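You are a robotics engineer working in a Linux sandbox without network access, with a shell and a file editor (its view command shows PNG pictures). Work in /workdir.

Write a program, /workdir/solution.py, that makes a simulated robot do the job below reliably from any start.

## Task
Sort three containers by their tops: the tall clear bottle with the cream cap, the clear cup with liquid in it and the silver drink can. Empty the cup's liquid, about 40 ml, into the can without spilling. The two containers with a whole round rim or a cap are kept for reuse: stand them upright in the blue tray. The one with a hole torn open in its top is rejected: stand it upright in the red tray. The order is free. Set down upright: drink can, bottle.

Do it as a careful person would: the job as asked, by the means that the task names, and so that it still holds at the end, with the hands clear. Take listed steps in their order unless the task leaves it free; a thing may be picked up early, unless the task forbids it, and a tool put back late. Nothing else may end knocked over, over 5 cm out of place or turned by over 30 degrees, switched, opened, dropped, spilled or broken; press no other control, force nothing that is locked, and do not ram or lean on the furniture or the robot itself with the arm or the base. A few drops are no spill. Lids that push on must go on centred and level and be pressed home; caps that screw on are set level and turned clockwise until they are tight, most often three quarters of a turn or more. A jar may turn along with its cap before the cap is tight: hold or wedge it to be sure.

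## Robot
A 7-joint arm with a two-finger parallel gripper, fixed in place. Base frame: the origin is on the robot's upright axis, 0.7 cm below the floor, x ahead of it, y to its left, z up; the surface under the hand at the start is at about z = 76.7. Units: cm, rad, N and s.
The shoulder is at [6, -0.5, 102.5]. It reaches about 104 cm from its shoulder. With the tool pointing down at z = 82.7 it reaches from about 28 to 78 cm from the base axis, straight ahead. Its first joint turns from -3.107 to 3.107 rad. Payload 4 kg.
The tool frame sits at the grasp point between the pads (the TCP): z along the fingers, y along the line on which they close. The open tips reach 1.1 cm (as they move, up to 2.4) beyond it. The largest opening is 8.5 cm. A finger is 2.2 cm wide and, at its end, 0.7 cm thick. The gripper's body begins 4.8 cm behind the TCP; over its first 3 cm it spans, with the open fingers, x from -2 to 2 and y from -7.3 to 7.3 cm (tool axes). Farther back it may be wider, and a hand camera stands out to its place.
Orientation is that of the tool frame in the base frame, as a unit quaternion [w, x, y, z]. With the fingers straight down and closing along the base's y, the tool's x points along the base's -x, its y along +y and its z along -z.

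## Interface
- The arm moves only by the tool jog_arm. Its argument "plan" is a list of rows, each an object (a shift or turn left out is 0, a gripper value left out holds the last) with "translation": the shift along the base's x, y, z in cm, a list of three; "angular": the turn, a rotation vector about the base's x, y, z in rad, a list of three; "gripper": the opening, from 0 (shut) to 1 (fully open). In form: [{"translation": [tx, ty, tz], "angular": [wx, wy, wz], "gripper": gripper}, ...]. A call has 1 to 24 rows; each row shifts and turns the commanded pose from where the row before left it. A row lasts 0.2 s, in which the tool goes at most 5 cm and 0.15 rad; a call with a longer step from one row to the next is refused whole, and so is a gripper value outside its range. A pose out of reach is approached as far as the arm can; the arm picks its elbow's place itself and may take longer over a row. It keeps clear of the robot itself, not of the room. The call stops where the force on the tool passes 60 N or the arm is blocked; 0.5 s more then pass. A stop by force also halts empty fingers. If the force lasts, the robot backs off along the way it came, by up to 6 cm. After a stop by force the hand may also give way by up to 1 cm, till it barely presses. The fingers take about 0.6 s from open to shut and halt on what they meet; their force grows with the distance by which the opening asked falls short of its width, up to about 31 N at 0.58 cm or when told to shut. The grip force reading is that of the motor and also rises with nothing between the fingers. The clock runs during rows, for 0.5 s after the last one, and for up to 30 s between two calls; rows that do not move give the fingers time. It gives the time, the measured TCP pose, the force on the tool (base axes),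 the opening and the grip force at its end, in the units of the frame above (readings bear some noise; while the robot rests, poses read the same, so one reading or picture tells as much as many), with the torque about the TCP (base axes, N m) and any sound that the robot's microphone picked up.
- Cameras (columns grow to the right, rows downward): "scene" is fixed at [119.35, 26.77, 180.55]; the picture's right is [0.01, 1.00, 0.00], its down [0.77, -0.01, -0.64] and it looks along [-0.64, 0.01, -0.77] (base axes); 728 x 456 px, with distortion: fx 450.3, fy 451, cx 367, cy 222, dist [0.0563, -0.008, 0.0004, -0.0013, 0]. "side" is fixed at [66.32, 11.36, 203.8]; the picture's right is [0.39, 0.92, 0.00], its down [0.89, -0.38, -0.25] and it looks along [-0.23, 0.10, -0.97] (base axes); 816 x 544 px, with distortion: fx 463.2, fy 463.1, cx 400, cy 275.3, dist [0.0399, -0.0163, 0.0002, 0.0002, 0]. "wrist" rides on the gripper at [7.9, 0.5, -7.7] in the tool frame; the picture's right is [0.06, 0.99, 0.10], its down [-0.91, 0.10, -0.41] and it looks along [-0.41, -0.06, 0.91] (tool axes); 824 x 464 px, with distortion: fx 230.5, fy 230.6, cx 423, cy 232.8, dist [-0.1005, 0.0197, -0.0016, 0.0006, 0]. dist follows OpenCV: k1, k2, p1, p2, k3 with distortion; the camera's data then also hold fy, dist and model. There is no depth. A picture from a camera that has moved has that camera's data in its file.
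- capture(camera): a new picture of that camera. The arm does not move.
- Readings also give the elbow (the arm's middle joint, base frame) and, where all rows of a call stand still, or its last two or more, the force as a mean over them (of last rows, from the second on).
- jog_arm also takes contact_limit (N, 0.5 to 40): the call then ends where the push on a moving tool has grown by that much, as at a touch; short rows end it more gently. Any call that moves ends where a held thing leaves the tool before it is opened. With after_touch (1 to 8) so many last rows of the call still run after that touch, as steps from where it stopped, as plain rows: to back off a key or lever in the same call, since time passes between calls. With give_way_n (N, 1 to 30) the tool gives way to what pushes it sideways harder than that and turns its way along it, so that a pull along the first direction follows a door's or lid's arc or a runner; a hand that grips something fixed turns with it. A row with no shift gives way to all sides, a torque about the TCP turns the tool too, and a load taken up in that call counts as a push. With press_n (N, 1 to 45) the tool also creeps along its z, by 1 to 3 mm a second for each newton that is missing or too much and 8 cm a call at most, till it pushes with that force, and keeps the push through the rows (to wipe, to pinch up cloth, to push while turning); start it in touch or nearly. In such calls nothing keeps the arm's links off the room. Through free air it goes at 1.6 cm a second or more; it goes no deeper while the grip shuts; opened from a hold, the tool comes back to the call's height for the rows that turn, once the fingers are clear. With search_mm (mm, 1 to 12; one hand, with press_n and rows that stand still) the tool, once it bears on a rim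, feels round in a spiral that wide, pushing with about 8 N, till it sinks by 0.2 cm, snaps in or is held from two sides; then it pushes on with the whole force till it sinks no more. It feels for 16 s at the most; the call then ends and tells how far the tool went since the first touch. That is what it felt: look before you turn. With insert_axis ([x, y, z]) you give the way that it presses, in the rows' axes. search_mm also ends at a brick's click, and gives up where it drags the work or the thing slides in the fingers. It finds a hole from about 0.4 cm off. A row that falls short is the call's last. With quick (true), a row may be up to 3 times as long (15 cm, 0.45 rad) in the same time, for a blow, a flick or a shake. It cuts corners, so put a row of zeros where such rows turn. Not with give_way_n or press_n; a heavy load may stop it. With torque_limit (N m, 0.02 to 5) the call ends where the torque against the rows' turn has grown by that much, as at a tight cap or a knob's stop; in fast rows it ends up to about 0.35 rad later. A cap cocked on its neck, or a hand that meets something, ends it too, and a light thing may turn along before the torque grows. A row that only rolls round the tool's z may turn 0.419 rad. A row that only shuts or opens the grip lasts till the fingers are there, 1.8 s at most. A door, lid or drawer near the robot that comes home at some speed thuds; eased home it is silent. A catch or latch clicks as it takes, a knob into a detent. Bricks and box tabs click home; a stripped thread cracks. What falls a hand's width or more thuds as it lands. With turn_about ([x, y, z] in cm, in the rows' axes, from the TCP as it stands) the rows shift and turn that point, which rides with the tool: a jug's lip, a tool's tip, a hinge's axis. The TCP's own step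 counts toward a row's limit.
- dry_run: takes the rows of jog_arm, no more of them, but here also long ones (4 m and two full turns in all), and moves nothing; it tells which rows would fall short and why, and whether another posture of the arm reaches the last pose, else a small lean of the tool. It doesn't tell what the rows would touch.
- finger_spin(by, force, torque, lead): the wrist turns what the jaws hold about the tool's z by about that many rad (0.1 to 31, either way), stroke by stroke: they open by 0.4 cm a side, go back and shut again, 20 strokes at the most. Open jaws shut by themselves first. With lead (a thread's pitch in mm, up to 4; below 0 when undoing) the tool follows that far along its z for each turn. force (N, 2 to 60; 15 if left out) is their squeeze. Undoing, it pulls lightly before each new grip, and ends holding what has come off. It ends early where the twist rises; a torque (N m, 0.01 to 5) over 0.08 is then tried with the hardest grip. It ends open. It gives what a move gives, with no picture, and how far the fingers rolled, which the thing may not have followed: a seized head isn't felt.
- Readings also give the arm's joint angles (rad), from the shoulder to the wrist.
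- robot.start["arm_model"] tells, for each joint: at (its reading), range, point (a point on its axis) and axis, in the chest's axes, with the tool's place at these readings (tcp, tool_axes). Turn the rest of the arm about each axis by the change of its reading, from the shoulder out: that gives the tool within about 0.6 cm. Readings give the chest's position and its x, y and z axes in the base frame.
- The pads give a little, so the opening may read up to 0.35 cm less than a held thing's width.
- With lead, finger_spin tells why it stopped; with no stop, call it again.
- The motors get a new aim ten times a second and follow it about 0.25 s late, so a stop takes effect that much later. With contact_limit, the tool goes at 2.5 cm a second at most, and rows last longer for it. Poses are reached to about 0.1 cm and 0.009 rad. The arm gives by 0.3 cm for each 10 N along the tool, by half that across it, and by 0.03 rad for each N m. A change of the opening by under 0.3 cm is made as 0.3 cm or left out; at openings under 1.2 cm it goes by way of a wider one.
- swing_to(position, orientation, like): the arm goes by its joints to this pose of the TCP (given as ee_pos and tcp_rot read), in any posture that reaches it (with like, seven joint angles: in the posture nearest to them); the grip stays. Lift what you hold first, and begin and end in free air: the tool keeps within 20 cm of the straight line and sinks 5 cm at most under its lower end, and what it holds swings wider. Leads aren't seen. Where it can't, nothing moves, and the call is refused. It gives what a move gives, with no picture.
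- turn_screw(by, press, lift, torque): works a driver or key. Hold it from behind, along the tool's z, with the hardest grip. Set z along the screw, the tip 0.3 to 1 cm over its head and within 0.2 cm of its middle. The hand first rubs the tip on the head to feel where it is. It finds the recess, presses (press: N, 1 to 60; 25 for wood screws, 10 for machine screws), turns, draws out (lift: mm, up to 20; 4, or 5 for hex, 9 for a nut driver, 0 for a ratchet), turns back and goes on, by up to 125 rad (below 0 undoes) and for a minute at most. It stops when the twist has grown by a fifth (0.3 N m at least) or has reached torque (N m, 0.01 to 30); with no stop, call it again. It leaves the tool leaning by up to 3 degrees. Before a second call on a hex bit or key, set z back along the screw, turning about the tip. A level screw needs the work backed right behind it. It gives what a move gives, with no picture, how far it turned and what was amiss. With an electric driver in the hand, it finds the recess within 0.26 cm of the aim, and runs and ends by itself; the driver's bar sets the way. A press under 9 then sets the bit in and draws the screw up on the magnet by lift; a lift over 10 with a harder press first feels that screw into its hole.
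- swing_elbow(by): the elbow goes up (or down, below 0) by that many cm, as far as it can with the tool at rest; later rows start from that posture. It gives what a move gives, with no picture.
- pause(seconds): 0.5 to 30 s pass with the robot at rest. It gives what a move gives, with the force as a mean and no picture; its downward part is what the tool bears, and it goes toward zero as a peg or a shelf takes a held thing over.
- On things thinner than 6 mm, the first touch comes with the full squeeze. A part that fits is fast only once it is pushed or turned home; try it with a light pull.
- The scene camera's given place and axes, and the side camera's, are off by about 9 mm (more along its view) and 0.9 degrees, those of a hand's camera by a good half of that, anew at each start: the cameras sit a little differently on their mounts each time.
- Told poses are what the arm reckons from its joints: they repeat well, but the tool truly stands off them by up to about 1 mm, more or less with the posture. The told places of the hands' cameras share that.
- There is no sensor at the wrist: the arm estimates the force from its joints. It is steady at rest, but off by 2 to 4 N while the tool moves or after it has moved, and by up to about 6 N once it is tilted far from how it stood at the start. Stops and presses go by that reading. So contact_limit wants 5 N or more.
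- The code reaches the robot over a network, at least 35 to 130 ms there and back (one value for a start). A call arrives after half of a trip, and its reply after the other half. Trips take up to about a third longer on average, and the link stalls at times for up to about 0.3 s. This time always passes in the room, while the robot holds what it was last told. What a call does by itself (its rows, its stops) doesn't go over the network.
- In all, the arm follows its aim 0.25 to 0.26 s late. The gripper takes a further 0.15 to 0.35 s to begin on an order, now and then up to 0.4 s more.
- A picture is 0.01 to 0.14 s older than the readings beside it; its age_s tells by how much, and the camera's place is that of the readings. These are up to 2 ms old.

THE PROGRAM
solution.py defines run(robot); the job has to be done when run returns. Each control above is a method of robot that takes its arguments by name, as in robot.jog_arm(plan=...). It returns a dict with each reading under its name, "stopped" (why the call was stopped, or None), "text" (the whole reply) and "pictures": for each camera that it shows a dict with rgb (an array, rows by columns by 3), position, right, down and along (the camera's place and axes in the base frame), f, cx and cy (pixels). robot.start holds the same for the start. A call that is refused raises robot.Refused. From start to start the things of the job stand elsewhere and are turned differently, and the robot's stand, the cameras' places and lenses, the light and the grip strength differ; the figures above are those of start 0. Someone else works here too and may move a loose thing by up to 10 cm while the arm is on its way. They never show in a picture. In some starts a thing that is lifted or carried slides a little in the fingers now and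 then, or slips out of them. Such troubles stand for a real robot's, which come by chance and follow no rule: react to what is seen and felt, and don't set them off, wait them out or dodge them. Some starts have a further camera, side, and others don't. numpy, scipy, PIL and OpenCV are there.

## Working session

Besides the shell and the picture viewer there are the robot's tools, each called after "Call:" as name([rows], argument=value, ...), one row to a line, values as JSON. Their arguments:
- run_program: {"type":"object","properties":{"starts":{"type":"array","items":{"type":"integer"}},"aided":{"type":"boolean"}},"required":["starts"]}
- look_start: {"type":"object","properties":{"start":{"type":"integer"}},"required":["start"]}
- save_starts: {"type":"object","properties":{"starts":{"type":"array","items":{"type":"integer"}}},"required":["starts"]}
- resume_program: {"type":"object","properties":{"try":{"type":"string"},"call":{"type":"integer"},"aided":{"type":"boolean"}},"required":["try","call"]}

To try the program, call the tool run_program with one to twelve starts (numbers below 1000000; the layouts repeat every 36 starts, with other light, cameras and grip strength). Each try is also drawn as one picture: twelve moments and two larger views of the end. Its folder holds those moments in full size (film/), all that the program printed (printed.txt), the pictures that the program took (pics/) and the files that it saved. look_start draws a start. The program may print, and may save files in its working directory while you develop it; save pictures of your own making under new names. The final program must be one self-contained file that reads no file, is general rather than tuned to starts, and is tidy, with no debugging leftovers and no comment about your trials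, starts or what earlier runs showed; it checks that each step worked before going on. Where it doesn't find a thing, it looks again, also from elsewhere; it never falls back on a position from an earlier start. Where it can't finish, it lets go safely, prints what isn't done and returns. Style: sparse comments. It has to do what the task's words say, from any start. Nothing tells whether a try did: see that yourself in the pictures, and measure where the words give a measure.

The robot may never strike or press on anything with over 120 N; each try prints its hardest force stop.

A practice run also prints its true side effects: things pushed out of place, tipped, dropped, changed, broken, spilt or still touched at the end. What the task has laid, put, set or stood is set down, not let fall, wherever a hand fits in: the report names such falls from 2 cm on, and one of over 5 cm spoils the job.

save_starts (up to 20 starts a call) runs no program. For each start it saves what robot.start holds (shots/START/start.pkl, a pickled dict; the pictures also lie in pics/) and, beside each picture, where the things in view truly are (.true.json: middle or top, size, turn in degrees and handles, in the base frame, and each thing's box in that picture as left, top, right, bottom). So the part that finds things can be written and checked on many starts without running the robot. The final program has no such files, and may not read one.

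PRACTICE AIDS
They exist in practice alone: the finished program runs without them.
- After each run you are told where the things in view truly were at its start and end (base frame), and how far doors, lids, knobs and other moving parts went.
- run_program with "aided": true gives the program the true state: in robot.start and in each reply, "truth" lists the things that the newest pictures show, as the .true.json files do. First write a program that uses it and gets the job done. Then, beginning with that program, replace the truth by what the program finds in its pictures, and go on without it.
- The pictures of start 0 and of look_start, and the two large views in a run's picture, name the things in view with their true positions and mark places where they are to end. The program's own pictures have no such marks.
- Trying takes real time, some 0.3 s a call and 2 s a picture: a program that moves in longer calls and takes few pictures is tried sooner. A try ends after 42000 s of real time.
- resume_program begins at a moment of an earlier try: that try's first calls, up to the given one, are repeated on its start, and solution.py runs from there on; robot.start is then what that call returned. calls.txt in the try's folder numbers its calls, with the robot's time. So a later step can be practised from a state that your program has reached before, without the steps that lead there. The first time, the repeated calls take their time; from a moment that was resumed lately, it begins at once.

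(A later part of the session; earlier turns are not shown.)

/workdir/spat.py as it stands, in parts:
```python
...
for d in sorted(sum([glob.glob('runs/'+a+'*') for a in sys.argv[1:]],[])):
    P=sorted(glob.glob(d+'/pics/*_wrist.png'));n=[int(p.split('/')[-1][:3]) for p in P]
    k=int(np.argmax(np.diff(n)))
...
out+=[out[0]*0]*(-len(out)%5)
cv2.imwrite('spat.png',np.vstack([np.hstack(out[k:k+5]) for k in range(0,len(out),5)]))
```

Call:
run_program(starts=[129085,765599,952438,970974,618846,520123,451513,520048,431403])

```text
start 129085: the program ran to its end; ended at 625 s after 332 calls; force stops 0; side effects: none; picture: runs/081_start129085/film.png
truly, at the start (base frame, cm): alcohol dipping cup middle [20.5, -32.4, 79.9], turned 67.0 degrees; empty drink can middle [33.2, -24.8, 84.2], turned 174.0 degrees; blue sorting tray middle [47.6, -10.0, 78.9], turned 49.0 degrees; red sorting tray middle [69.3, 16.6, 78.9], turned -160.0 degrees; alcohol bottle middle [73.6, -52.7, 86.5], turned 156.0 degrees
truly, at the end (base frame, cm): alcohol dipping cup middle [44.2, -7.1, 80.3], turned 177.0 degrees; empty drink can middle [69.2, 16.6, 84.6], turned -106.0 degrees; blue sorting tray middle [47.6, -10.1, 78.9], turned 49.0 degrees; red sorting tray middle [69.3, 16.6, 78.9], turned -160.0 degrees; alcohol bottle middle [51.2, -13.0, 85.7], turned 161.0 degrees; bottle cap middle [51.2, -13.0, 93.9], turned 161.0 degrees; grey heating plate plug middle [52.5, -29.4, 80.1], turned -48.0 degrees; power strip switch middle [55.2, -32.4, 79.8], turned to -11.0 degrees (shut -11.0, open 11.0); grey USB plug middle [57.7, -35.2, 84.2], turned -48.0 degrees; white phone charger middle [57.7, -35.2, 81.2], turned -48.0 degrees; yellow power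 strip middle [56.2, -33.6, 78.3], turned -48.0 degrees; black iron plug middle [60.1, -37.9, 80.1], turned -48.0 degrees; beige rag middle [86.6, -6.7, 77.0], its own corners [[86.9, 2.5, 77.0], [78.7, -2.9, 77.0], [86.3, -15.7, 77.0], [94.5, -10.3, 77.1]], 100% lying open
truly, parts that move: heating plate switch turns from -11 (shut) to 11 (open) degrees: -11 at the start, -11 to -11 on the way, -11 at the end; power strip switch turns from -11 (shut) to 11 (open) degrees: -11 at the start, -11 to -11 on the way, -11 at the end; pliers handle turns from 0 (shut) to 32 (open) degrees: 0 at the start, 0 to 0 on the way, 0 at the end; tweezer leaf turns from 0 (shut) to 4 (open) degrees: -0 at the start, -0 to -0 on the way, -0 at the end; soldering iron switch turns from -11 (shut) to 11 (open) degrees: -11 at the start, -11 to -11 on the way, -11 at the end

start 765599: the program ran to its end; ended at 577 s after 324 calls; force stops 0; side effects: none; picture: runs/081_start765599/film.png
truly, at the start (base frame, cm): alcohol dipping cup middle [47.5, 0.6, 78.7], turned -94.0 degrees; empty drink can middle [39.2, 8.6, 83.0], turned -102.0 degrees; blue sorting tray middle [37.1, 32.6, 77.7], turned -146.0 degrees; red sorting tray middle [38.3, 61.1, 77.7], turned -179.0 degrees; alcohol bottle middle [90.5, 16.4, 85.3], turned -158.0 degrees; grey heating plate plug middle [59.0, 17.4, 78.8], turned -2.0 degrees; white charging lead middle [64.8, 8.2, 79.7]; grey USB plug middle [66.8, 17.1, 82.9], turned -2.0 degrees
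truly, at the end (base frame, cm): alcohol dipping cup middle [34.5, 36.5, 79.1], turned -54.0 degrees; empty drink can middle [38.3, 61.3, 83.4], turned -82.0 degrees; blue sorting tray middle [37.1, 32.6, 77.7], turned -146.0 degrees; red sorting tray middle [38.3, 61.1, 77.7], turned -179.0 degrees; alcohol bottle middle [39.6, 28.8, 84.5], turned -109.0 degrees; bottle cap middle [39.6, 28.8, 92.7], turned -109.0 degrees; grey heating plate plug middle [59.0, 17.4, 78.8], turned -2.0 degrees; power strip switch middle [63.1, 17.2, 78.6], turned to -11.0 degrees (shut -11.0, open 11.0)
truly, parts that move: heating plate switch turns from -11 (shut) to 11 (open) degrees: -11 at the start, -11 to -11 on the way, -11 at the end; power strip switch turns from -11 (shut) to 11 (open) degrees: -11 at the start, -11 to -11 on the way, -11 at the end; tweezer leaf turns from 0 (shut) to 4 (open) degrees: -0 at the start, -0 to -0 on the way, -0 at the end; soldering iron switch turns from -11 (shut) to 11 (open) degrees: -11 at the start, -11 to -11 on the way, -11 at the end; pliers handle turns from 0 (shut) to 32 (open) degrees: 0 at the start, 0 to 0 on the way, 0 at the end

start 952438: the program ran to its end; ended at 577 s after 328 calls; force stops 0; side effects: none; picture: runs/081_start952438/film.png
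truly, at the start (base frame, cm): alcohol dipping cup middle [31.4, -5.2, 79.3], turned 116.0 degrees; empty drink can middle [43.5, 2.1, 83.5], turned -165.0 degrees; blue sorting tray middle [29.5, 18.4, 78.2], turned -12.0 degrees; red sorting tray middle [32.8, 67.2, 78.2], turned 16.0 degrees; alcohol bottle middle [84.3, 25.7, 85.8], turned -150.0 degrees
truly, at the end (base frame, cm): alcohol dipping cup middle [30.3, 23.0, 79.7], turned 149.0 degrees; empty drink can middle [32.7, 67.5, 83.9], turned -119.0 degrees; blue sorting tray middle [29.5, 18.4, 78.2], turned -12.0 degrees; red sorting tray middle [32.8, 67.2, 78.2], turned 16.0 degrees; alcohol bottle middle [28.6, 13.7, 85.0], turned -87.0 degrees; bottle cap middle [28.6, 13.7, 93.3], turned -87.0 degrees; grey heating plate plug middle [53.1, 22.3, 79.4], turned 6.0 degrees; power strip switch middle [57.1, 22.7, 79.1], turned to -11.0 degrees (shut -11.0, open 11.0); grey USB plug middle [60.8, 23.1, 83.5], turned 6.0 degrees; white charging lead middle [60.6, 14.2, 80.4]; white phone charger middle [60.8, 23.1, 80.5], turned 6.0 degrees; yellow power strip middle [58.6, 22.9, 77.6], turned 6.0 degrees; grey heating plate cord middle [56.1, -3.9, 77.0]
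truly, parts that move: heating plate switch turns from -11 (shut) to 11 (open) degrees: -11 at the start, -11 to -11 on the way, -11 at the end; power strip switch turns from -11 (shut) to 11 (open) degrees: -11 at the start, -11 to -11 on the way, -11 at the end; tweezer leaf turns from 0 (shut) to 4 (open) degrees: -0 at the start, -0 to -0 on the way, -0 at the end; pliers handle turns from 0 (shut) to 32 (open) degrees: 0.1 at the start, 0.1 to 0.1 on the way, 0.1 at the end; soldering iron switch turns from -11 (shut) to 11 (open) degrees: -11 at the start, -11 to -11 on the way, -11 at the end; parts scale tare button slides from 0 (shut) to 2 (open) mm: -0 at the start, -0 to -0 on the way, -0 at the end

start 970974: the program ran to its end; ended at 612 s after 334 calls; force stops 0; side effects: none; picture: runs/081_start970974/film.png
truly, at the start (base frame, cm): alcohol dipping cup middle [33.0, -8.3, 78.5], turned 37.0 degrees; empty drink can middle [27.5, 9.7, 82.7], turned 157.0 degrees; blue sorting tray middle [40.1, 28.7, 77.4], turned -115.0 degrees; red sorting tray middle [33.0, 56.0, 77.4], turned 125.0 degrees; alcohol bottle middle [86.2, 12.7, 85.0], turned -160.0 degrees; grey heating plate plug middle [54.9, 14.6, 78.6], turned -4.0 degrees; grey USB plug middle [62.6, 14.1, 82.7], turned -4.0 degrees; white charging lead middle [60.3, 5.2, 79.5]; power strip switch middle [58.9, 14.3, 78.3], turned to -11.0 degrees (shut -11.0, open 11.0); white phone charger middle [62.6, 14.1, 79.7], turned -4.0 degrees
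truly, at the end (base frame, cm): alcohol dipping cup middle [44.5, 26.8, 78.9], turned 127.0 degrees; empty drink can middle [33.3, 55.9, 83.1], turned -119.0 degrees; blue sorting tray middle [40.1, 28.7, 77.4], turned -115.0 degrees; red sorting tray middle [33.0, 56.0, 77.4], turned 125.0 degrees; alcohol bottle middle [35.9, 30.5, 84.2], turned -104.0 degrees; bottle cap middle [35.9, 30.5, 92.5], turned -104.0 degrees; grey heating plate plug middle [54.9, 14.6, 78.6], turned -4.0 degrees; grey USB plug middle [62.6, 14.1, 82.7], turned -4.0 degrees; power strip switch middle [58.9, 14.3, 78.3], turned to -11.0 degrees (shut -11.0, open 11.0); white phone charger middle [62.6, 14.1, 79.7], turned -4.0 degrees; yellow power strip middle [60.4, 14.2, 76.8], turned -4.0 degrees; white charging lead middle [60.3, 5.2, 79.5]; black iron plug middle [66.2, 13.8, 78.6], turned -4.0 degrees; grey heating plate cord middle [53.5, -11.8, 76.2]; white tablet frame middle [72.4, 33.6, 76.9], turned -67.0 degrees; white charging plug middle [61.3, -7.8, 75.8], turned 83.0 degrees
truly, parts that move: power strip switch turns from -11 (shut) to 11 (open) degrees: -11 at the start, -11 to -11 on the way, -11 at the end; heating plate switch turns from -11 (shut) to 11 (open) degrees: -11 at the start, -11 to -11 on the way, -11 at the end; pliers handle turns from 0 (shut) to 32 (open) degrees: -0 at the start, -0 to -0 on the way, -0 at the end; tweezer leaf turns from 0 (shut) to 4 (open) degrees: -0 at the start, -0 to -0 on the way, -0 at the end; soldering iron switch turns from -11 (shut) to 11 (open) degrees: -11 at the start, -11 to -11 on the way, -11 at the end; parts scale tare button slides from 0 (shut) to 2 (open) mm: -0 at the start, -0 to -0 on the way, -0 at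 the end

start 618846: the program ran to its end; ended at 572 s after 325 calls; force stops 0; side effects: none; picture: runs/081_start618846/film.png
truly, at the start (base frame, cm): alcohol dipping cup middle [41.1, 7.5, 79.8], turned -104.0 degrees; empty drink can middle [39.2, 19.3, 84.0], turned 37.0 degrees; blue sorting tray middle [45.3, 41.7, 78.7], turned -23.0 degrees; red sorting tray middle [35.3, 70.2, 78.7], turned 127.0 degrees; alcohol bottle middle [84.5, 20.6, 86.3], turned -156.0 degrees
truly, at the end (base frame, cm): alcohol dipping cup middle [43.5, 37.6, 80.2], turned -92.0 degrees; empty drink can middle [35.4, 70.2, 84.4], turned 45.0 degrees; blue sorting tray middle [45.3, 41.7, 78.7], turned -23.0 degrees; red sorting tray middle [35.3, 70.2, 78.7], turned 127.0 degrees; alcohol bottle middle [47.3, 45.8, 85.5], turned -123.0 degrees; bottle cap middle [47.3, 45.8, 93.8], turned -123.0 degrees; grey heating plate plug middle [53.1, 20.5, 79.9], turned 0.0 degrees; grey USB plug middle [60.9, 20.5, 84.0], turned 0.0 degrees; power strip switch middle [57.2, 20.5, 79.6], turned to -11.0 degrees (shut -11.0, open 11.0); white phone charger middle [60.9, 20.5, 81.0], turned 0.0 degrees; yellow power strip middle [58.7, 20.5, 78.1], turned 0.0 degrees; black iron plug middle [64.5, 20.4, 79.9], turned 0.0 degrees; white charging lead middle [60.8, 11.9, 81.0]; white tablet frame middle [69.4, 38.1, 78.3], turned -113.0 degrees; small blue contact board middle [72.6, 25.7, 78.2], turned -113.0 degrees
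truly, parts that move: heating plate switch turns from -11 (shut) to 11 (open) degrees: -11 at the start, -11 to -11 on the way, -11 at the end; power strip switch turns from -11 (shut) to 11 (open) degrees: -11 at the start, -11 to -11 on the way, -11 at the end; tweezer leaf turns from 0 (shut) to 4 (open) degrees: -0 at the start, -0 to -0 on the way, -0 at the end; pliers handle turns from 0 (shut) to 32 (open) degrees: -0 at the start, -0 to -0 on the way, -0 at the end; soldering iron switch turns from -11 (shut) to 11 (open) degrees: -11 at the start, -11 to -11 on the way, -11 at the end

start 520123: the program ran to its end; ended at 595 s after 324 calls; force stops 0; side effects: none; picture: runs/081_start520123/film.png
truly, at the start (base frame, cm): alcohol dipping cup middle [46.1, -3.1, 79.5], turned -95.0 degrees; empty drink can middle [40.4, 6.9, 83.8], turned -3.0 degrees; blue sorting tray middle [35.6, 33.0, 78.5], turned -142.0 degrees; red sorting tray middle [34.1, 60.3, 78.5], turned 71.0 degrees; alcohol bottle middle [86.2, 19.4, 86.1], turned -155.0 degrees; grey heating plate plug middle [54.8, 18.4, 79.6], turned 1.0 degrees; white charging lead middle [61.7, 9.8, 80.6]; grey heating plate cord middle [55.9, -8.0, 77.2]; grey USB plug middle [62.6, 18.6, 83.8], turned 1.0 degrees; power strip switch middle [58.9, 18.5, 79.4], turned to -11.0 degrees (shut -11.0, open 11.0); white phone charger middle [62.6, 18.6, 80.7], turned 1.0 degrees; white charging plug middle [63.2, -3.4, 76.9], turned 89.0 degrees; yellow power strip middle [60.4, 18.5, 77.9], turned 1.0 degrees
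truly, at the end (base frame, cm): alcohol dipping cup middle [32.8, 36.9, 79.9], turned -47.0 degrees; empty drink can middle [34.0, 60.4, 84.2], turned 25.0 degrees; blue sorting tray middle [35.6, 33.0, 78.5], turned -142.0 degrees; red sorting tray middle [34.1, 60.3, 78.5], turned 71.0 degrees; alcohol bottle middle [38.4, 29.3, 85.3], turned -105.0 degrees; bottle cap middle [38.4, 29.3, 93.5], turned -105.0 degrees; grey heating plate plug middle [54.8, 18.4, 79.6], turned 1.0 degrees; power strip switch middle [58.9, 18.5, 79.4], turned to -11.0 degrees (shut -11.0, open 11.0); grey USB plug middle [62.6, 18.6, 83.8], turned 1.0 degrees; white phone charger middle [62.6, 18.6, 80.7], turned 1.0 degrees; yellow power strip middle [60.4, 18.5, 77.9], turned 1.0 degrees
truly, parts that move: power strip switch turns from -11 (shut) to 11 (open) degrees: -11 at the start, -11 to -11 on the way, -11 at the end; heating plate switch turns from -11 (shut) to 11 (open) degrees: -11 at the start, -11 to -11 on the way, -11 at the end; pliers handle turns from 0 (shut) to 32 (open) degrees: 0 at the start, 0 to 0 on the way, 0 at the end; tweezer leaf turns from 0 (shut) to 4 (open) degrees: -0 at the start, -0 to -0 on the way, -0 at the end; soldering iron switch turns from -11 (shut) to 11 (open) degrees: -11 at the start, -11 to -11 on the way, -11 at the end

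start 451513: the program ran to its end; ended at 572 s after 326 calls; force stops 0; side effects: none; picture: runs/081_start451513/film.png
truly, at the start (base frame, cm): alcohol dipping cup middle [33.8, -10.6, 79.8], turned -61.0 degrees; empty drink can middle [31.4, 10.3, 84.1], turned -31.0 degrees; blue sorting tray middle [39.1, 28.9, 78.8], turned 179.0 degrees; red sorting tray middle [27.2, 62.6, 78.8], turned -125.0 degrees; alcohol bottle middle [81.9, 17.2, 86.4], turned -157.0 degrees; grey heating plate plug middle [50.5, 17.6, 80.0], turned -1.0 degrees; grey USB plug middle [58.3, 17.5, 84.1], turned -1.0 degrees
truly, at the end (base frame, cm): alcohol dipping cup middle [39.1, 24.5, 80.2], turned -26.0 degrees; empty drink can middle [27.2, 62.6, 84.5], turned -22.0 degrees; blue sorting tray middle [39.1, 28.9, 78.8], turned 179.0 degrees; red sorting tray middle [27.2, 62.5, 78.8], turned -125.0 degrees; alcohol bottle middle [39.2, 33.3, 85.6], turned -105.0 degrees; bottle cap middle [39.2, 33.3, 93.8], turned -105.0 degrees; grey heating plate plug middle [50.5, 17.6, 80.0], turned -1.0 degrees; grey USB plug middle [58.3, 17.5, 84.1], turned -1.0 degrees; power strip switch middle [54.6, 17.5, 79.7], turned to -11.0 degrees (shut -11.0, open 11.0); white phone charger middle [58.3, 17.5, 81.1], turned -1.0 degrees; white charging lead middle [56.9, 8.7, 80.9]; yellow power strip middle [56.1, 17.5, 78.2], turned -1.0 degrees; black iron plug middle [61.9, 17.4, 80.0], turned -1.0 degrees; grey heating plate cord middle [50.3, -8.8, 77.6]; white charging plug middle [57.9, -4.5, 77.2], turned 86.0 degrees
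truly, parts that move: heating plate switch turns from -11 (shut) to 11 (open) degrees: -11 at the start, -11 to -11 on the way, -11 at the end; power strip switch turns from -11 (shut) to 11 (open) degrees: -11 at the start, -11 to -11 on the way, -11 at the end; pliers handle turns from 0 (shut) to 32 (open) degrees: -0 at the start, -0 to -0 on the way, -0 at the end; tweezer leaf turns from 0 (shut) to 4 (open) degrees: -0 at the start, -0 to -0 on the way, -0 at the end; soldering iron switch turns from -11 (shut) to 11 (open) degrees: -11 at the start, -11 to -11 on the way, -11 at the end; mouse wheel turns from -1440 (shut) to 1440 (open) degrees: 0 at the start, 0 to 0 on the way, 0 at the end; parts scale tare button slides from 0 (shut) to 2 (open) mm: -0 at the start, -0 to -0 on the way, -0 at the end

start 520048: the program ran to its end; ended at 605 s after 330 calls; force stops 0; side effects: none; picture: runs/081_start520048/film.png
truly, at the start (base frame, cm): alcohol dipping cup middle [44.0, 2.9, 79.1], turned 28.0 degrees; empty drink can middle [44.3, 15.9, 83.4], turned -119.0 degrees; blue sorting tray middle [38.0, 44.3, 78.1], turned -138.0 degrees; red sorting tray middle [33.7, 72.3, 78.1], turned -57.0 degrees; alcohol bottle middle [88.1, 28.4, 85.7], turned -151.0 degrees
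truly, at the end (base frame, cm): alcohol dipping cup middle [41.2, 40.8, 79.5], turned 54.0 degrees; empty drink can middle [33.7, 72.5, 83.8], turned -98.0 degrees; blue sorting tray middle [38.0, 44.3, 78.1], turned -138.0 degrees; red sorting tray middle [33.7, 72.3, 78.1], turned -57.0 degrees; alcohol bottle middle [35.0, 47.7, 84.9], turned -111.0 degrees; bottle cap middle [35.0, 47.7, 93.1], turned -111.0 degrees; grey heating plate plug middle [56.9, 25.2, 79.3], turned 5.0 degrees; power strip switch middle [60.9, 25.6, 79.0], turned to -11.0 degrees (shut -11.0, open 11.0); grey USB plug middle [64.6, 25.9, 83.4], turned 5.0 degrees; white phone charger middle [64.6, 25.9, 80.4], turned 5.0 degrees; yellow power strip middle [62.4, 25.7, 77.5], turned 5.0 degrees; white charging lead middle [64.4, 17.1, 80.2]; black iron plug middle [68.2, 26.3, 79.3], turned 5.0 degrees
truly, parts that move: heating plate switch turns from -11 (shut) to 11 (open) degrees: -11 at the start, -11 to -11 on the way, -11 at the end; power strip switch turns from -11 (shut) to 11 (open) degrees: -11 at the start, -11 to -11 on the way, -11 at the end; tweezer leaf turns from 0 (shut) to 4 (open) degrees: -0 at the start, -0 to -0 on the way, -0 at the end; soldering iron switch turns from -11 (shut) to 11 (open) degrees: -11 at the start, -11 to -11 on the way, -11 at the end; parts scale tare button slides from 0 (shut) to 2 (open) mm: -0 at the start, -0 to -0 on the way, -0 at the end; pliers handle turns from 0 (shut) to 32 (open) degrees: -0 at the start, -0 to -0 on the way, -0 at the end

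start 431403: the program ran to its end; ended at 604 s after 337 calls; force stops 0; side effects: none; picture: runs/081_start431403/film.png
truly, at the start (base frame, cm): alcohol dipping cup middle [44.4, -3.7, 78.1], turned -173.0 degrees; empty drink can middle [26.8, 14.5, 82.4], turned -76.0 degrees; blue sorting tray middle [39.3, 34.2, 77.1], turned 111.0 degrees; red sorting tray middle [30.2, 58.7, 77.1], turned 137.0 degrees; alcohol bottle middle [84.7, 22.2, 84.7], turned -154.0 degrees; grey heating plate plug middle [53.3, 21.0, 78.2], turned 2.0 degrees
truly, at the end (base frame, cm): alcohol dipping cup middle [35.2, 32.5, 78.5], turned -114.0 degrees; empty drink can middle [30.2, 58.5, 82.8], turned 15.0 degrees; blue sorting tray middle [39.3, 34.2, 77.1], turned 111.0 degrees; red sorting tray middle [30.2, 58.7, 77.1], turned 137.0 degrees; alcohol bottle middle [43.3, 35.9, 83.9], turned -127.0 degrees; bottle cap middle [43.3, 35.9, 92.1], turned -127.0 degrees; grey heating plate plug middle [53.3, 21.0, 78.2], turned 2.0 degrees; grey USB plug middle [61.1, 21.3, 82.4], turned 2.0 degrees; power strip switch middle [57.4, 21.2, 78.0], turned to -11.0 degrees (shut -11.0, open 11.0); white phone charger middle [61.1, 21.3, 79.3], turned 2.0 degrees; beige rag middle [57.9, 61.7, 75.1], its own corners [[51.1, 67.9, 75.2], [49.9, 58.1, 75.2], [64.5, 55.7, 75.1], [65.7, 65.5, 75.2]], 100% lying open; yellow power strip middle [58.9, 21.2, 76.5], turned 2.0 degrees; black iron plug middle [64.7, 21.4, 78.2], turned 2.0 degrees; white tablet frame middle [71.1, 42.0, 76.6], turned -102.0 degrees
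truly, parts that move: heating plate switch turns from -11 (shut) to 11 (open) degrees: -11 at the start, -11 to -11 on the way, -11 at the end; power strip switch turns from -11 (shut) to 11 (open) degrees: -11 at the start, -11 to -11 on the way, -11 at the end; tweezer leaf turns from 0 (shut) to 4 (open) degrees: -0 at the start, -0 to -0 on the way, -0 at the end; pliers handle turns from 0 (shut) to 32 (open) degrees: 0 at the start, 0 to 0 on the way, 0 at the end; soldering iron switch turns from -11 (shut) to 11 (open) degrees: -11 at the start, -11 to -11 on the way, -11 at the end; parts scale tare button slides from 0 (shut) to 2 (open) mm: -0 at the start, -0 to -0 on the way, -0 at the end
```

```bash
cd /workdir && cat > spat2.py <<'E'
import glob,cv2,sys,numpy as np
out=[]
for d in sorted(sum([glob.glob('runs/'+a+'*') for a in sys.argv[1:]],[])):
    P=sorted(glob.glob(d+'/pics/*_wrist.png'));n=[int(p.split('/')[-1][:3]) for p in P]
    k=int(np.argmax(np.diff(n)))
    for j,(a,b,r) in((k-1,(.25,.85,.3)),(k-4,(.3,1,.35))):
        im=cv2.imread(P[j]);h,w=im.shape[:2]
        im=cv2.resize(im[int(h*a):int(h*b),w//2-int(h*r):w//2+int(h*r)],(250,250),interpolation=cv2.INTER_AREA)
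        cv2.putText(im,d.split('start')[1],(2,14),0,.5,(0,255,255),1);out.append(im)
out+=[out[0]*0]*(-len(out)%6)
cv2.imwrite('spat.png',np.vstack([np.hstack(out[k:k+6]) for k in range(0,len(out),6)]))
E
python3 spat2.py 081
```

```text
(no output)
```

View /workdir/spat.png

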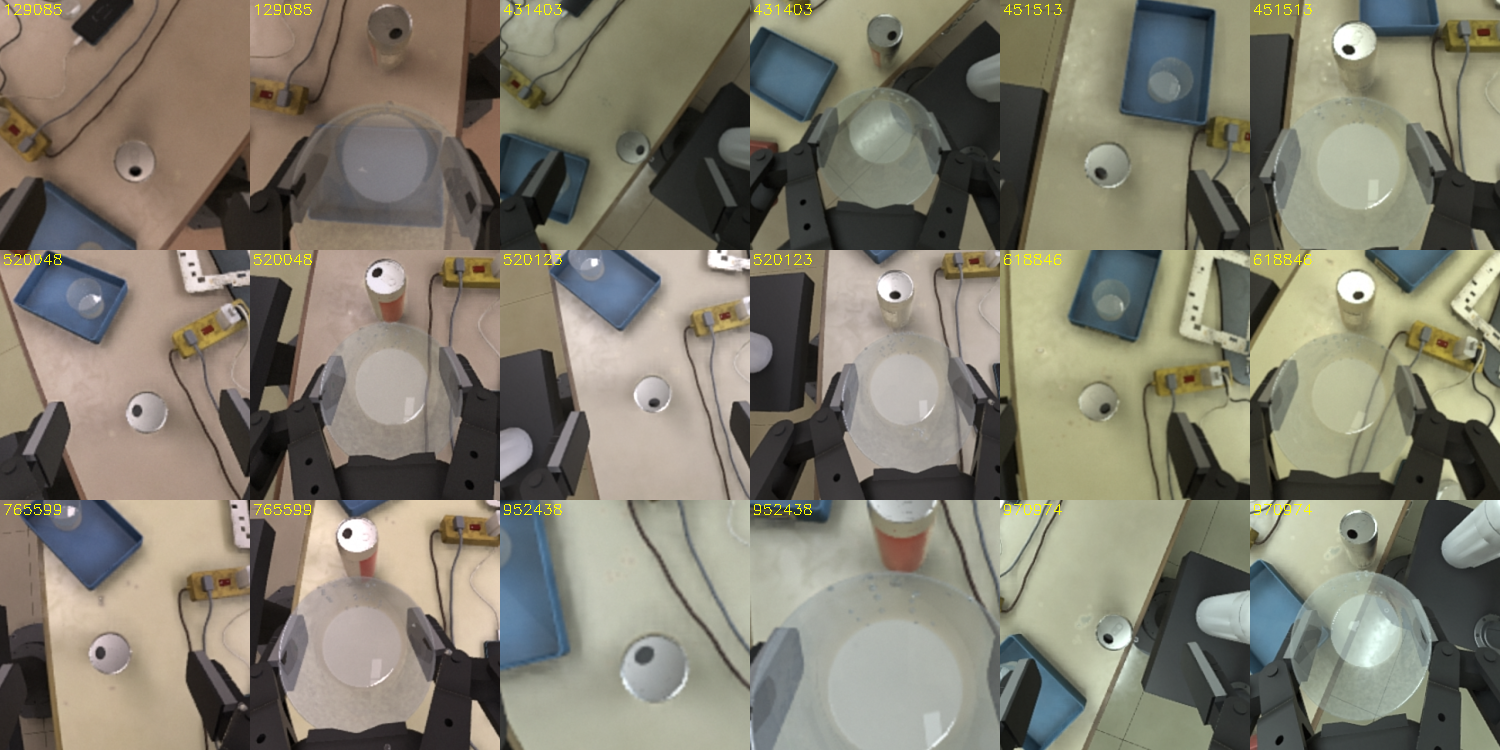

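Call:
run_program(starts=[798277,518345,956788,223860,300500,181083,612254,890811,470252])

```text
start 798277: the program ran to its end; ended at 583 s after 324 calls; force stops 0; side effects: none; picture: runs/082_start798277/film.png
truly, at the start (base frame, cm): alcohol dipping cup middle [4.3, -22.6, 79.6], turned -64.0 degrees; empty drink can middle [9.0, -33.7, 83.9], turned -81.0 degrees; blue sorting tray middle [28.0, -26.9, 78.6], turned 176.0 degrees; red sorting tray middle [60.0, -22.7, 78.6], turned 13.0 degrees; alcohol bottle middle [21.7, -79.6, 86.2], turned 119.0 degrees; grey heating plate plug middle [18.8, -48.3, 79.8], turned -85.0 degrees; grey USB plug middle [19.5, -56.1, 83.9], turned -85.0 degrees; beige rag middle [59.6, -50.5, 76.7], its own corners [[65.4, -43.4, 76.7], [55.6, -42.8, 76.7], [54.0, -57.5, 76.7], [63.8, -58.1, 76.8]], 100% lying open; power strip switch middle [19.1, -52.4, 79.5], turned to -11.0 degrees (shut -11.0, open 11.0)
truly, at the end (base frame, cm): alcohol dipping cup middle [27.7, -31.4, 80.0], turned -36.0 degrees; empty drink can middle [60.1, -22.6, 84.3], turned -47.0 degrees; blue sorting tray middle [28.0, -26.9, 78.6], turned 176.0 degrees; red sorting tray middle [60.0, -22.7, 78.6], turned 13.0 degrees; alcohol bottle middle [28.3, -22.6, 85.4], turned -178.0 degrees; bottle cap middle [28.3, -22.6, 93.6], turned -178.0 degrees; grey heating plate plug middle [18.8, -48.3, 79.8], turned -85.0 degrees; power strip switch middle [19.1, -52.4, 79.5], turned to -11.0 degrees (shut -11.0, open 11.0); grey USB plug middle [19.5, -56.1, 83.9], turned -85.0 degrees; white phone charger middle [19.5, -56.1, 80.9], turned -85.0 degrees; yellow power strip middle [19.3, -53.9, 78.0], turned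 -85.0 degrees; white charging lead middle [10.7, -57.1, 81.0]; black iron plug middle [19.8, -59.7, 79.8], turned -85.0 degrees
truly, parts that move: power strip switch turns from -11 (shut) to 11 (open) degrees: -11 at the start, -11 to -11 on the way, -11 at the end; pliers handle turns from 0 (shut) to 32 (open) degrees: -0 at the start, -0 to -0 on the way, -0 at the end; tweezer leaf turns from 0 (shut) to 4 (open) degrees: -0 at the start, -0 to -0 on the way, -0 at the end

start 518345: the program ran to its end; ended at 584 s after 329 calls; force stops 0; side effects: none; picture: runs/082_start518345/film.png
truly, at the start (base frame, cm): alcohol dipping cup middle [41.6, -6.7, 78.9], turned -164.0 degrees; empty drink can middle [28.5, 4.5, 83.2], turned 119.0 degrees; blue sorting tray middle [49.4, 19.0, 77.9], turned -108.0 degrees; red sorting tray middle [37.3, 44.4, 77.9], turned 121.0 degrees; alcohol bottle middle [86.5, 1.0, 85.5], turned -163.0 degrees; grey USB plug middle [63.0, 3.7, 83.2], turned -7.0 degrees; grey heating plate plug middle [55.3, 4.6, 79.1], turned -7.0 degrees; white phone charger middle [63.0, 3.7, 80.2], turned -7.0 degrees; power strip switch middle [59.3, 4.1, 78.8], turned to -11.0 degrees (shut -11.0, open 11.0); yellow power strip middle [60.8, 4.0, 77.3], turned -7.0 degrees
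truly, at the end (base frame, cm): alcohol dipping cup middle [53.9, 17.5, 79.3], turned -107.0 degrees; empty drink can middle [37.3, 44.3, 83.6], turned -164.0 degrees; blue sorting tray middle [49.4, 19.0, 77.9], turned -108.0 degrees; red sorting tray middle [37.3, 44.4, 77.9], turned 121.0 degrees; alcohol bottle middle [45.0, 20.3, 84.7], turned -156.0 degrees; bottle cap middle [45.0, 20.3, 92.9], turned -156.0 degrees; grey USB plug middle [63.0, 3.7, 83.2], turned -7.0 degrees; grey heating plate plug middle [55.3, 4.6, 79.1], turned -7.0 degrees; white tablet frame middle [75.1, 23.5, 77.5], turned -108.0 degrees; white phone charger middle [63.0, 3.7, 80.2], turned -7.0 degrees; power strip switch middle [59.3, 4.1, 78.8], turned to -11.0 degrees (shut -11.0, open 11.0); beige rag middle [65.9, 44.1, 76.0], its own corners [[60.1, 51.3, 76.0], [57.5, 41.8, 76.0], [71.6, 37.2, 76.0], [74.2, 46.7, 76.0]], 100% lying open; yellow power strip middle [60.8, 4.0, 77.3], turned -7.0 degrees; black iron plug middle [66.6, 3.3, 79.1], turned -7.0 degrees; tweezer leaf middle [79.6, 38.6, 77.8], turned to -0.0 degrees (shut 0.0, open 4.0); curved tweezers middle [79.8, 38.6, 77.4], turned -73.0 degrees
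truly, parts that move: power strip switch turns from -11 (shut) to 11 (open) degrees: -11 at the start, -11 to -11 on the way, -11 at the end; heating plate switch turns from -11 (shut) to 11 (open) degrees: -11 at the start, -11 to -11 on the way, -11 at the end; pliers handle turns from 0 (shut) to 32 (open) degrees: 0 at the start, 0 to 0 on the way, 0 at the end; tweezer leaf turns from 0 (shut) to 4 (open) degrees: -0 at the start, -0 to -0 on the way, -0 at the end; soldering iron switch turns from -11 (shut) to 11 (open) degrees: -11 at the start, -11 to -11 on the way, -11 at the end

start 956788: the program ran to its end; ended at 589 s after 330 calls; force stops 0; side effects: none; picture: runs/082_start956788/film.png
truly, at the start (base frame, cm): alcohol dipping cup middle [34.9, -6.0, 79.0], turned 163.0 degrees; empty drink can middle [36.2, 7.2, 83.3], turned 109.0 degrees; blue sorting tray middle [36.6, 26.4, 78.0], turned 173.0 degrees; red sorting tray middle [30.4, 64.1, 78.0], turned -71.0 degrees; alcohol bottle middle [81.5, 16.4, 85.6], turned -153.0 degrees; grey heating plate plug middle [50.1, 14.5, 79.1], turned 3.0 degrees; grey USB plug middle [57.9, 14.9, 83.3], turned 3.0 degrees
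truly, at the end (base frame, cm): alcohol dipping cup middle [37.1, 30.7, 79.4], turned -162.0 degrees; empty drink can middle [30.5, 64.0, 83.7], turned 132.0 degrees; blue sorting tray middle [36.6, 26.4, 78.0], turned 173.0 degrees; red sorting tray middle [30.4, 64.1, 78.0], turned -71.0 degrees; alcohol bottle middle [36.1, 21.6, 84.8], turned -109.0 degrees; bottle cap middle [36.1, 21.6, 93.0], turned -109.0 degrees; grey heating plate plug middle [50.1, 14.5, 79.1], turned 3.0 degrees; grey USB plug middle [57.9, 14.9, 83.3], turned 3.0 degrees; power strip switch middle [54.2, 14.7, 78.9], turned to -11.0 degrees (shut -11.0, open 11.0); white phone charger middle [57.9, 14.9, 80.2], turned 3.0 degrees; yellow power strip middle [55.7, 14.8, 77.4], turned 3.0 degrees; white charging lead middle [57.3, 6.1, 80.1]; black iron plug middle [61.5, 15.1, 79.1], turned 3.0 degrees; white tablet frame middle [67.0, 36.2, 77.5], turned -103.0 degrees
truly, parts that move: heating plate switch turns from -11 (shut) to 11 (open) degrees: -11 at the start, -11 to -11 on the way, -11 at the end; power strip switch turns from -11 (shut) to 11 (open) degrees: -11 at the start, -11 to -11 on the way, -11 at the end; pliers handle turns from 0 (shut) to 32 (open) degrees: -0 at the start, -0 to -0 on the way, -0 at the end; tweezer leaf turns from 0 (shut) to 4 (open) degrees: -0 at the start, -0 to -0 on the way, -0 at the end; soldering iron switch turns from -11 (shut) to 11 (open) degrees: -11 at the start, -11 to -11 on the way, -11 at the end

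start 223860: the program ran to its end; ended at 662 s after 374 calls; force stops 0; side effects: none; picture: runs/082_start223860/film.png
truly, at the start (base frame, cm): alcohol dipping cup middle [35.1, -9.7, 78.9], turned -67.0 degrees; empty drink can middle [35.9, 6.6, 83.2], turned 151.0 degrees; blue sorting tray middle [32.7, 24.0, 77.9], turned -76.0 degrees; red sorting tray middle [34.2, 51.6, 77.9], turned 106.0 degrees; alcohol bottle middle [84.0, 19.0, 85.5], turned -152.0 degrees
truly, at the end (base frame, cm): alcohol dipping cup middle [37.3, 25.2, 79.3], turned 30.0 degrees; empty drink can middle [34.3, 51.6, 83.6], turned -131.0 degrees; blue sorting tray middle [32.7, 24.0, 77.9], turned -76.0 degrees; red sorting tray middle [34.2, 51.6, 77.9], turned 106.0 degrees; alcohol bottle middle [28.2, 22.9, 84.7], turned -90.0 degrees; bottle cap middle [28.2, 22.9, 92.9], turned -90.0 degrees; grey heating plate plug middle [52.7, 16.5, 79.0], turned 4.0 degrees; power strip switch middle [56.7, 16.8, 78.8], turned to -11.0 degrees (shut -11.0, open 11.0); grey USB plug middle [60.4, 17.1, 83.2], turned 4.0 degrees; white phone charger middle [60.4, 17.1, 80.1], turned 4.0 degrees; yellow power strip middle [58.2, 16.9, 77.3], turned 4.0 degrees; white charging lead middle [60.1, 8.3, 80.0]; black iron plug middle [64.0, 17.3, 79.0], turned 4.0 degrees; grey heating plate cord middle [54.9, -9.8, 76.6]
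truly, parts that move: power strip switch turns from -11 (shut) to 11 (open) degrees: -11 at the start, -11 to -11 on the way, -11 at the end; heating plate switch turns from -11 (shut) to 11 (open) degrees: -11 at the start, -11 to -11 on the way, -11 at the end; pliers handle turns from 0 (shut) to 32 (open) degrees: -0 at the start, -0 to -0 on the way, -0 at the end; tweezer leaf turns from 0 (shut) to 4 (open) degrees: -0 at the start, -0 to -0 on the way, -0 at the end; soldering iron switch turns from -11 (shut) to 11 (open) degrees: -11 at the start, -11 to -11 on the way, -11 at the end; parts scale tare button slides from 0 (shut) to 2 (open) mm: -0 at the start, -0 to -0 on the way, -0 at the end

start 300500: the program ran to its end; ended at 690 s after 393 calls; force stops 0; side effects: none; picture: runs/082_start300500/film.png
truly, at the start (base frame, cm): alcohol dipping cup middle [32.0, -8.7, 78.4], turned 6.0 degrees; empty drink can middle [35.9, -0.7, 82.7], turned 92.0 degrees; blue sorting tray middle [36.7, 22.9, 77.4], turned 117.0 degrees; red sorting tray middle [32.5, 48.6, 77.4], turned -31.0 degrees; alcohol bottle middle [88.2, 14.1, 85.0], turned -154.0 degrees
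truly, at the end (base frame, cm): alcohol dipping cup middle [40.8, 25.0, 78.8], turned -81.0 degrees; empty drink can middle [32.6, 48.8, 83.1], turned -171.0 degrees; blue sorting tray middle [36.7, 22.9, 77.4], turned 117.0 degrees; red sorting tray middle [32.5, 48.6, 77.4], turned -31.0 degrees; alcohol bottle middle [32.6, 20.7, 84.2], turned -86.0 degrees; bottle cap middle [32.6, 20.7, 92.4], turned -86.0 degrees; grey heating plate plug middle [56.7, 13.0, 78.6], turned 2.0 degrees; power strip switch middle [60.8, 13.1, 78.3], turned to -11.0 degrees (shut -11.0, open 11.0); grey USB plug middle [64.5, 13.2, 82.7], turned 2.0 degrees; white phone charger middle [64.5, 13.2, 79.7], turned 2.0 degrees; yellow power strip middle [62.3, 13.2, 76.8], turned 2.0 degrees; white charging lead middle [63.7, 4.4, 79.6]; black iron plug middle [68.1, 13.3, 78.6], turned 2.0 degrees
truly, parts that move: heating plate switch turns from -11 (shut) to 11 (open) degrees: -11 at the start, -11 to -11 on the way, -11 at the end; power strip switch turns from -11 (shut) to 11 (open) degrees: -11 at the start, -11 to -11 on the way, -11 at the end; pliers handle turns from 0 (shut) to 32 (open) degrees: 0 at the start, 0 to 0 on the way, 0 at the end; tweezer leaf turns from 0 (shut) to 4 (open) degrees: -0 at the start, -0 to -0 on the way, -0 at the end; soldering iron switch turns from -11 (shut) to 11 (open) degrees: -11 at the start, -11 to -11 on the way, -11 at the end; parts scale tare button slides from 0 (shut) to 2 (open) mm: -0 at the start, -0 to -0 on the way, -0 at the end
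Trouble: the arm found no way there.

start 181083: the program ran to its end; ended at 604 s after 332 calls; force stops 0; side effects: none; picture: runs/082_start181083/film.png
truly, at the start (base frame, cm): alcohol dipping cup middle [41.6, 1.2, 79.2], turned 148.0 degrees; empty drink can middle [42.7, 9.9, 83.5], turned 122.0 degrees; blue sorting tray middle [41.0, 29.6, 78.2], turned 96.0 degrees; red sorting tray middle [27.9, 50.7, 78.2], turned 8.0 degrees; alcohol bottle middle [83.4, 15.2, 85.8], turned -155.0 degrees; grey heating plate plug middle [51.9, 14.3, 79.4], turned 1.0 degrees; grey USB plug middle [59.7, 14.5, 83.5], turned 1.0 degrees; white charging lead middle [58.8, 5.7, 80.3]; power strip switch middle [56.0, 14.4, 79.1], turned to -11.0 degrees (shut -11.0, open 11.0); white phone charger middle [59.7, 14.5, 80.5], turned 1.0 degrees; grey heating plate cord middle [52.9, -12.1, 77.0]; yellow power strip middle [57.5, 14.4, 77.6], turned 1.0 degrees; white charging plug middle [60.3, -7.5, 76.6], turned 88.0 degrees; black iron plug middle [63.3, 14.5, 79.4], turned 1.0 degrees
truly, at the end (base frame, cm): alcohol dipping cup middle [45.6, 30.3, 79.6], turned 74.0 degrees; empty drink can middle [27.9, 51.0, 83.9], turned -156.0 degrees; blue sorting tray middle [41.0, 29.6, 78.2], turned 96.0 degrees; red sorting tray middle [27.9, 50.7, 78.2], turned 8.0 degrees; alcohol bottle middle [36.3, 28.9, 85.0], turned -103.0 degrees; bottle cap middle [36.3, 28.9, 93.2], turned -103.0 degrees; grey heating plate plug middle [51.9, 14.3, 79.4], turned 1.0 degrees; grey USB plug middle [59.7, 14.5, 83.5], turned 1.0 degrees; power strip switch middle [56.0, 14.4, 79.1], turned to -11.0 degrees (shut -11.0, open 11.0); white phone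 charger middle [59.7, 14.5, 80.5], turned 1.0 degrees; yellow power strip middle [57.5, 14.4, 77.6], turned 1.0 degrees; black iron plug middle [63.3, 14.5, 79.4], turned 1.0 degrees; white charging lead middle [58.8, 5.7, 80.3]; white tablet frame middle [69.6, 34.7, 77.7], turned -102.0 degrees; dark green phone board middle [72.1, 14.4, 77.5], turned -89.0 degrees; beige rag middle [56.9, 54.9, 76.3], its own corners [[50.1, 61.2, 76.3], [48.8, 51.4, 76.3], [63.5, 48.9, 76.3], [64.7, 58.6, 76.3]], 100% lying open
truly, parts that move: power strip switch turns from -11 (shut) to 11 (open) degrees: -11 at the start, -11 to -11 on the way, -11 at the end; heating plate switch turns from -11 (shut) to 11 (open) degrees: -11 at the start, -11 to -11 on the way, -11 at the end; pliers handle turns from 0 (shut) to 32 (open) degrees: 0 at the start, 0 to 0 on the way, 0 at the end; tweezer leaf turns from 0 (shut) to 4 (open) degrees: -0 at the start, -0 to -0 on the way, -0 at the end; soldering iron switch turns from -11 (shut) to 11 (open) degrees: -11 at the start, -11 to -11 on the way, -11 at the end; parts scale tare button slides from 0 (shut) to 2 (open) mm: -0 at the start, -0 to -0 on the way, -0 at the end

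start 612254: the program ran to its end; ended at 672 s after 381 calls; force stops 0; side effects: none; picture: runs/082_start612254/film.png
truly, at the start (base frame, cm): alcohol dipping cup middle [34.5, -13.5, 79.9], turned 73.0 degrees; empty drink can middle [36.3, 7.8, 84.2], turned 103.0 degrees; blue sorting tray middle [37.8, 21.2, 78.9], turned -103.0 degrees; red sorting tray middle [41.6, 43.7, 78.9], turned 5.0 degrees; alcohol bottle middle [85.5, 8.7, 86.5], turned -162.0 degrees
truly, at the end (base frame, cm): alcohol dipping cup middle [42.3, 20.3, 80.3], turned 141.0 degrees; empty drink can middle [41.6, 43.7, 84.6], turned 180.0 degrees; blue sorting tray middle [37.8, 21.3, 78.9], turned -103.0 degrees; red sorting tray middle [41.6, 43.7, 78.9], turned 5.0 degrees; alcohol bottle middle [33.1, 22.4, 85.7], turned -109.0 degrees; bottle cap middle [33.1, 22.4, 93.9], turned -109.0 degrees; grey heating plate plug middle [54.2, 11.7, 80.0], turned -6.0 degrees; grey USB plug middle [62.0, 10.9, 84.1], turned -6.0 degrees; power strip switch middle [58.3, 11.2, 79.8], turned to -11.0 degrees (shut -11.0, open 11.0); white phone charger middle [62.0, 10.9, 81.1], turned -6.0 degrees; yellow power strip middle [59.8, 11.1, 78.3], turned -6.0 degrees; white charging lead middle [60.0, 2.3, 81.0]; black iron plug middle [65.5, 10.5, 80.0], turned -6.0 degrees; grey heating plate cord middle [51.9, -14.6, 77.6]; white charging plug middle [59.8, -11.0, 77.3], turned 81.0 degrees
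truly, parts that move: power strip switch turns from -11 (shut) to 11 (open) degrees: -11 at the start, -11 to -11 on the way, -11 at the end; heating plate switch turns from -11 (shut) to 11 (open) degrees: -11 at the start, -11 to -11 on the way, -11 at the end; pliers handle turns from 0 (shut) to 32 (open) degrees: -0 at the start, -0 to -0 on the way, -0 at the end; tweezer leaf turns from 0 (shut) to 4 (open) degrees: -0 at the start, -0 to -0 on the way, -0 at the end; soldering iron switch turns from -11 (shut) to 11 (open) degrees: -11 at the start, -11 to -11 on the way, -11 at the end; parts scale tare button slides from 0 (shut) to 2 (open) mm: -0 at the start, -0 to -0 on the way, -0 at the end
Not done: the bottle does not stand in the blue tray.

start 890811: the program ran to its end; ended at 565 s after 325 calls; force stops 0; side effects: none; picture: runs/082_start890811/film.png
truly, at the start (base frame, cm): alcohol dipping cup middle [34.9, -9.6, 79.9], turned 88.0 degrees; empty drink can middle [44.8, -5.8, 84.2], turned 22.0 degrees; blue sorting tray middle [49.8, 32.3, 78.9], turned 64.0 degrees; red sorting tray middle [41.3, 64.3, 78.9], turned 86.0 degrees; alcohol bottle middle [89.5, 9.0, 86.5], turned -162.0 degrees; grey heating plate plug middle [58.2, 11.9, 80.1], turned -6.0 degrees; grey USB plug middle [66.0, 11.1, 84.2], turned -6.0 degrees; power strip switch middle [62.3, 11.5, 79.8], turned to -11.0 degrees (shut -11.0, open 11.0); white phone charger middle [66.0, 11.1, 81.2], turned -6.0 degrees; yellow power strip middle [63.8, 11.3, 78.3], turned -6.0 degrees
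truly, at the end (base frame, cm): alcohol dipping cup middle [53.7, 30.3, 80.3], turned 119.0 degrees; empty drink can middle [41.2, 64.4, 84.6], turned 57.0 degrees; blue sorting tray middle [49.8, 32.3, 78.9], turned 64.0 degrees; red sorting tray middle [41.3, 64.3, 78.9], turned 86.0 degrees; alcohol bottle middle [45.6, 34.3, 85.7], turned -117.0 degrees; bottle cap middle [45.6, 34.3, 93.9], turned -117.0 degrees; grey heating plate plug middle [58.2, 11.9, 80.1], turned -6.0 degrees; grey USB plug middle [66.0, 11.1, 84.2], turned -6.0 degrees; power strip switch middle [62.3, 11.5, 79.8], turned to -11.0 degrees (shut -11.0, open 11.0); white phone charger middle [66.0, 11.1, 81.2], turned -6.0 degrees; yellow power strip middle [63.8, 11.3, 78.3], turned -6.0 degrees; black iron plug middle [69.6, 10.7, 80.1], turned -6.0 degrees; white charging lead middle [64.0, 2.3, 81.1]; white tablet frame middle [76.9, 29.4, 78.4], turned -116.0 degrees; beige rag middle [68.0, 51.6, 77.0], its own corners [[62.0, 58.6, 77.0], [59.6, 49.1, 77.0], [73.8, 44.8, 77.0], [76.2, 54.3, 77.0]], 100% lying open; small blue contact board middle [79.4, 16.8, 78.4], turned -116.0 degrees
truly, parts that move: power strip switch turns from -11 (shut) to 11 (open) degrees: -11 at the start, -11 to -11 on the way, -11 at the end; heating plate switch turns from -11 (shut) to 11 (open) degrees: -11 at the start, -11 to -11 on the way, -11 at the end; pliers handle turns from 0 (shut) to 32 (open) degrees: 0 at the start, 0 to 0 on the way, 0 at the end; tweezer leaf turns from 0 (shut) to 4 (open) degrees: -0 at the start, -0 to -0 on the way, -0 at the end; soldering iron switch turns from -11 (shut) to 11 (open) degrees: -11 at the start, -11 to -11 on the way, -11 at the end; parts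 scale tare button slides from 0 (shut) to 2 (open) mm: -0 at the start, -0 to -0 on the way, -0 at the end

start 470252: the program ran to its end; ended at 573 s after 330 calls; force stops 0; side effects: none; picture: runs/082_start470252/film.png
truly, at the start (base frame, cm): alcohol dipping cup middle [33.8, -11.8, 79.4], turned 99.0 degrees; empty drink can middle [31.2, 1.5, 83.7], turned 120.0 degrees; blue sorting tray middle [34.2, 20.3, 78.4], turned -39.0 degrees; red sorting tray middle [35.2, 58.9, 78.4], turned -133.0 degrees; alcohol bottle middle [86.9, 15.2, 86.0], turned -154.0 degrees
truly, at the end (base frame, cm): alcohol dipping cup middle [31.1, 17.2, 79.8], turned 138.0 degrees; empty drink can middle [35.2, 58.9, 84.1], turned 151.0 degrees; blue sorting tray middle [34.2, 20.3, 78.4], turned -39.0 degrees; red sorting tray middle [35.2, 58.9, 78.4], turned -133.0 degrees; alcohol bottle middle [37.3, 23.6, 85.2], turned -97.0 degrees; bottle cap middle [37.3, 23.6, 93.4], turned -97.0 degrees; grey heating plate plug middle [55.5, 13.8, 79.5], turned 2.0 degrees; power strip switch middle [59.6, 13.9, 79.3], turned to -11.0 degrees (shut -11.0, open 11.0); grey USB plug middle [63.3, 14.1, 83.7], turned 2.0 degrees; white charging lead middle [62.5, 5.3, 80.5]; white phone charger middle [63.3, 14.1, 80.6], turned 2.0 degrees; yellow power strip middle [61.1, 14.0, 77.8], turned 2.0 degrees; grey heating plate cord middle [56.9, -12.6, 77.2]
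truly, parts that move: heating plate switch turns from -11 (shut) to 11 (open) degrees: -11 at the start, -11 to -11 on the way, -11 at the end; power strip switch turns from -11 (shut) to 11 (open) degrees: -11 at the start, -11 to -11 on the way, -11 at the end; pliers handle turns from 0 (shut) to 32 (open) degrees: -0 at the start, -0 to -0 on the way, -0 at the end; tweezer leaf turns from 0 (shut) to 4 (open) degrees: -0 at the start, -0 to -0 on the way, -0 at the end; soldering iron switch turns from -11 (shut) to 11 (open) degrees: -11 at the start, -11 to -11 on the way, -11 at the end; parts scale tare button slides from 0 (shut) to 2 (open) mm: -0 at the start, -0 to -0 on the way, -0 at the end
```

```bash
cd /workdir && cat > sheet.py <<'E'
import cv2,numpy as np,glob,sys
def sheet(items,name='stop.png',cols=4,W=400):
    out=[]
    for p in items:
        im=cv2.imread(p); im=cv2.resize(im,(W,int(W*.6)),interpolation=cv2.INTER_AREA)
        cv2.putText(im,p.split('start')[1][:6]+' '+p.split('/')[-1][:3],(2,16),0,.5,(0,255,255),2); out.append(im)
    out+=[out[0]*0]*(-len(out)%cols)
    cv2.imwrite(name,np.vstack([np.hstack(out[k:k+cols]) for k in range(0,len(out),cols)]))
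def pics(d): return sorted(glob.glob('runs/'+d+'/pics/*_wrist.png'))
E
python3 - <<'E'
from sheet import *
a=pics('082_start612254');b=pics('082_start300500');c=pics('081_start970974')
for P in (a,b,c):print([p.split('/')[-1][:3] for p in P][14:])
def gap(P): return int(np.argmax(np.diff([int(p.split('/')[-1][:3]) for p in P])))
k=gap(a);j=gap(b)
sheet(a[k+5:k+13]+b[j-13:j-1])
k=gap(c)
ims=[cv2.imread(c[i]) for i in (k-6,k-4,k)]
h,w=ims[0].shape[:2]
cv2.imwrite('patch.png',np.hstack([cv2.resize(im[int(h*.1):int(h*.6),w//2-int(h*.35):w//2+int(h*.15)],(400,400)) for im in ims]))
E
```

```text
['067', '072', '078', '082', '088', '091', '096', '099', '105', '109', '119', '122', '131', '135', '145', '149', '153', '314', '323', '328', '331', '341', '350', '354', '357', '361', '364', '368', '371', '376', '379', '388', '392', '401', '405', '408', '412', '415', '419', '423']
['067', '072', '078', '082', '088', '092', '097', '100', '105', '108', '119', '122', '131', '176', '180', '198', '208', '212', '215', '379', '387', '393', '396', '406', '415', '419', '422', '426', '429', '433', '437']
['065', '070', '076', '080', '086', '090', '095', '098', '104', '108', '118', '121', '130', '134', '144', '148', '152', '316', '325', '330', '333', '343', '352', '356', '359', '363', '366', '370', '373']
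```

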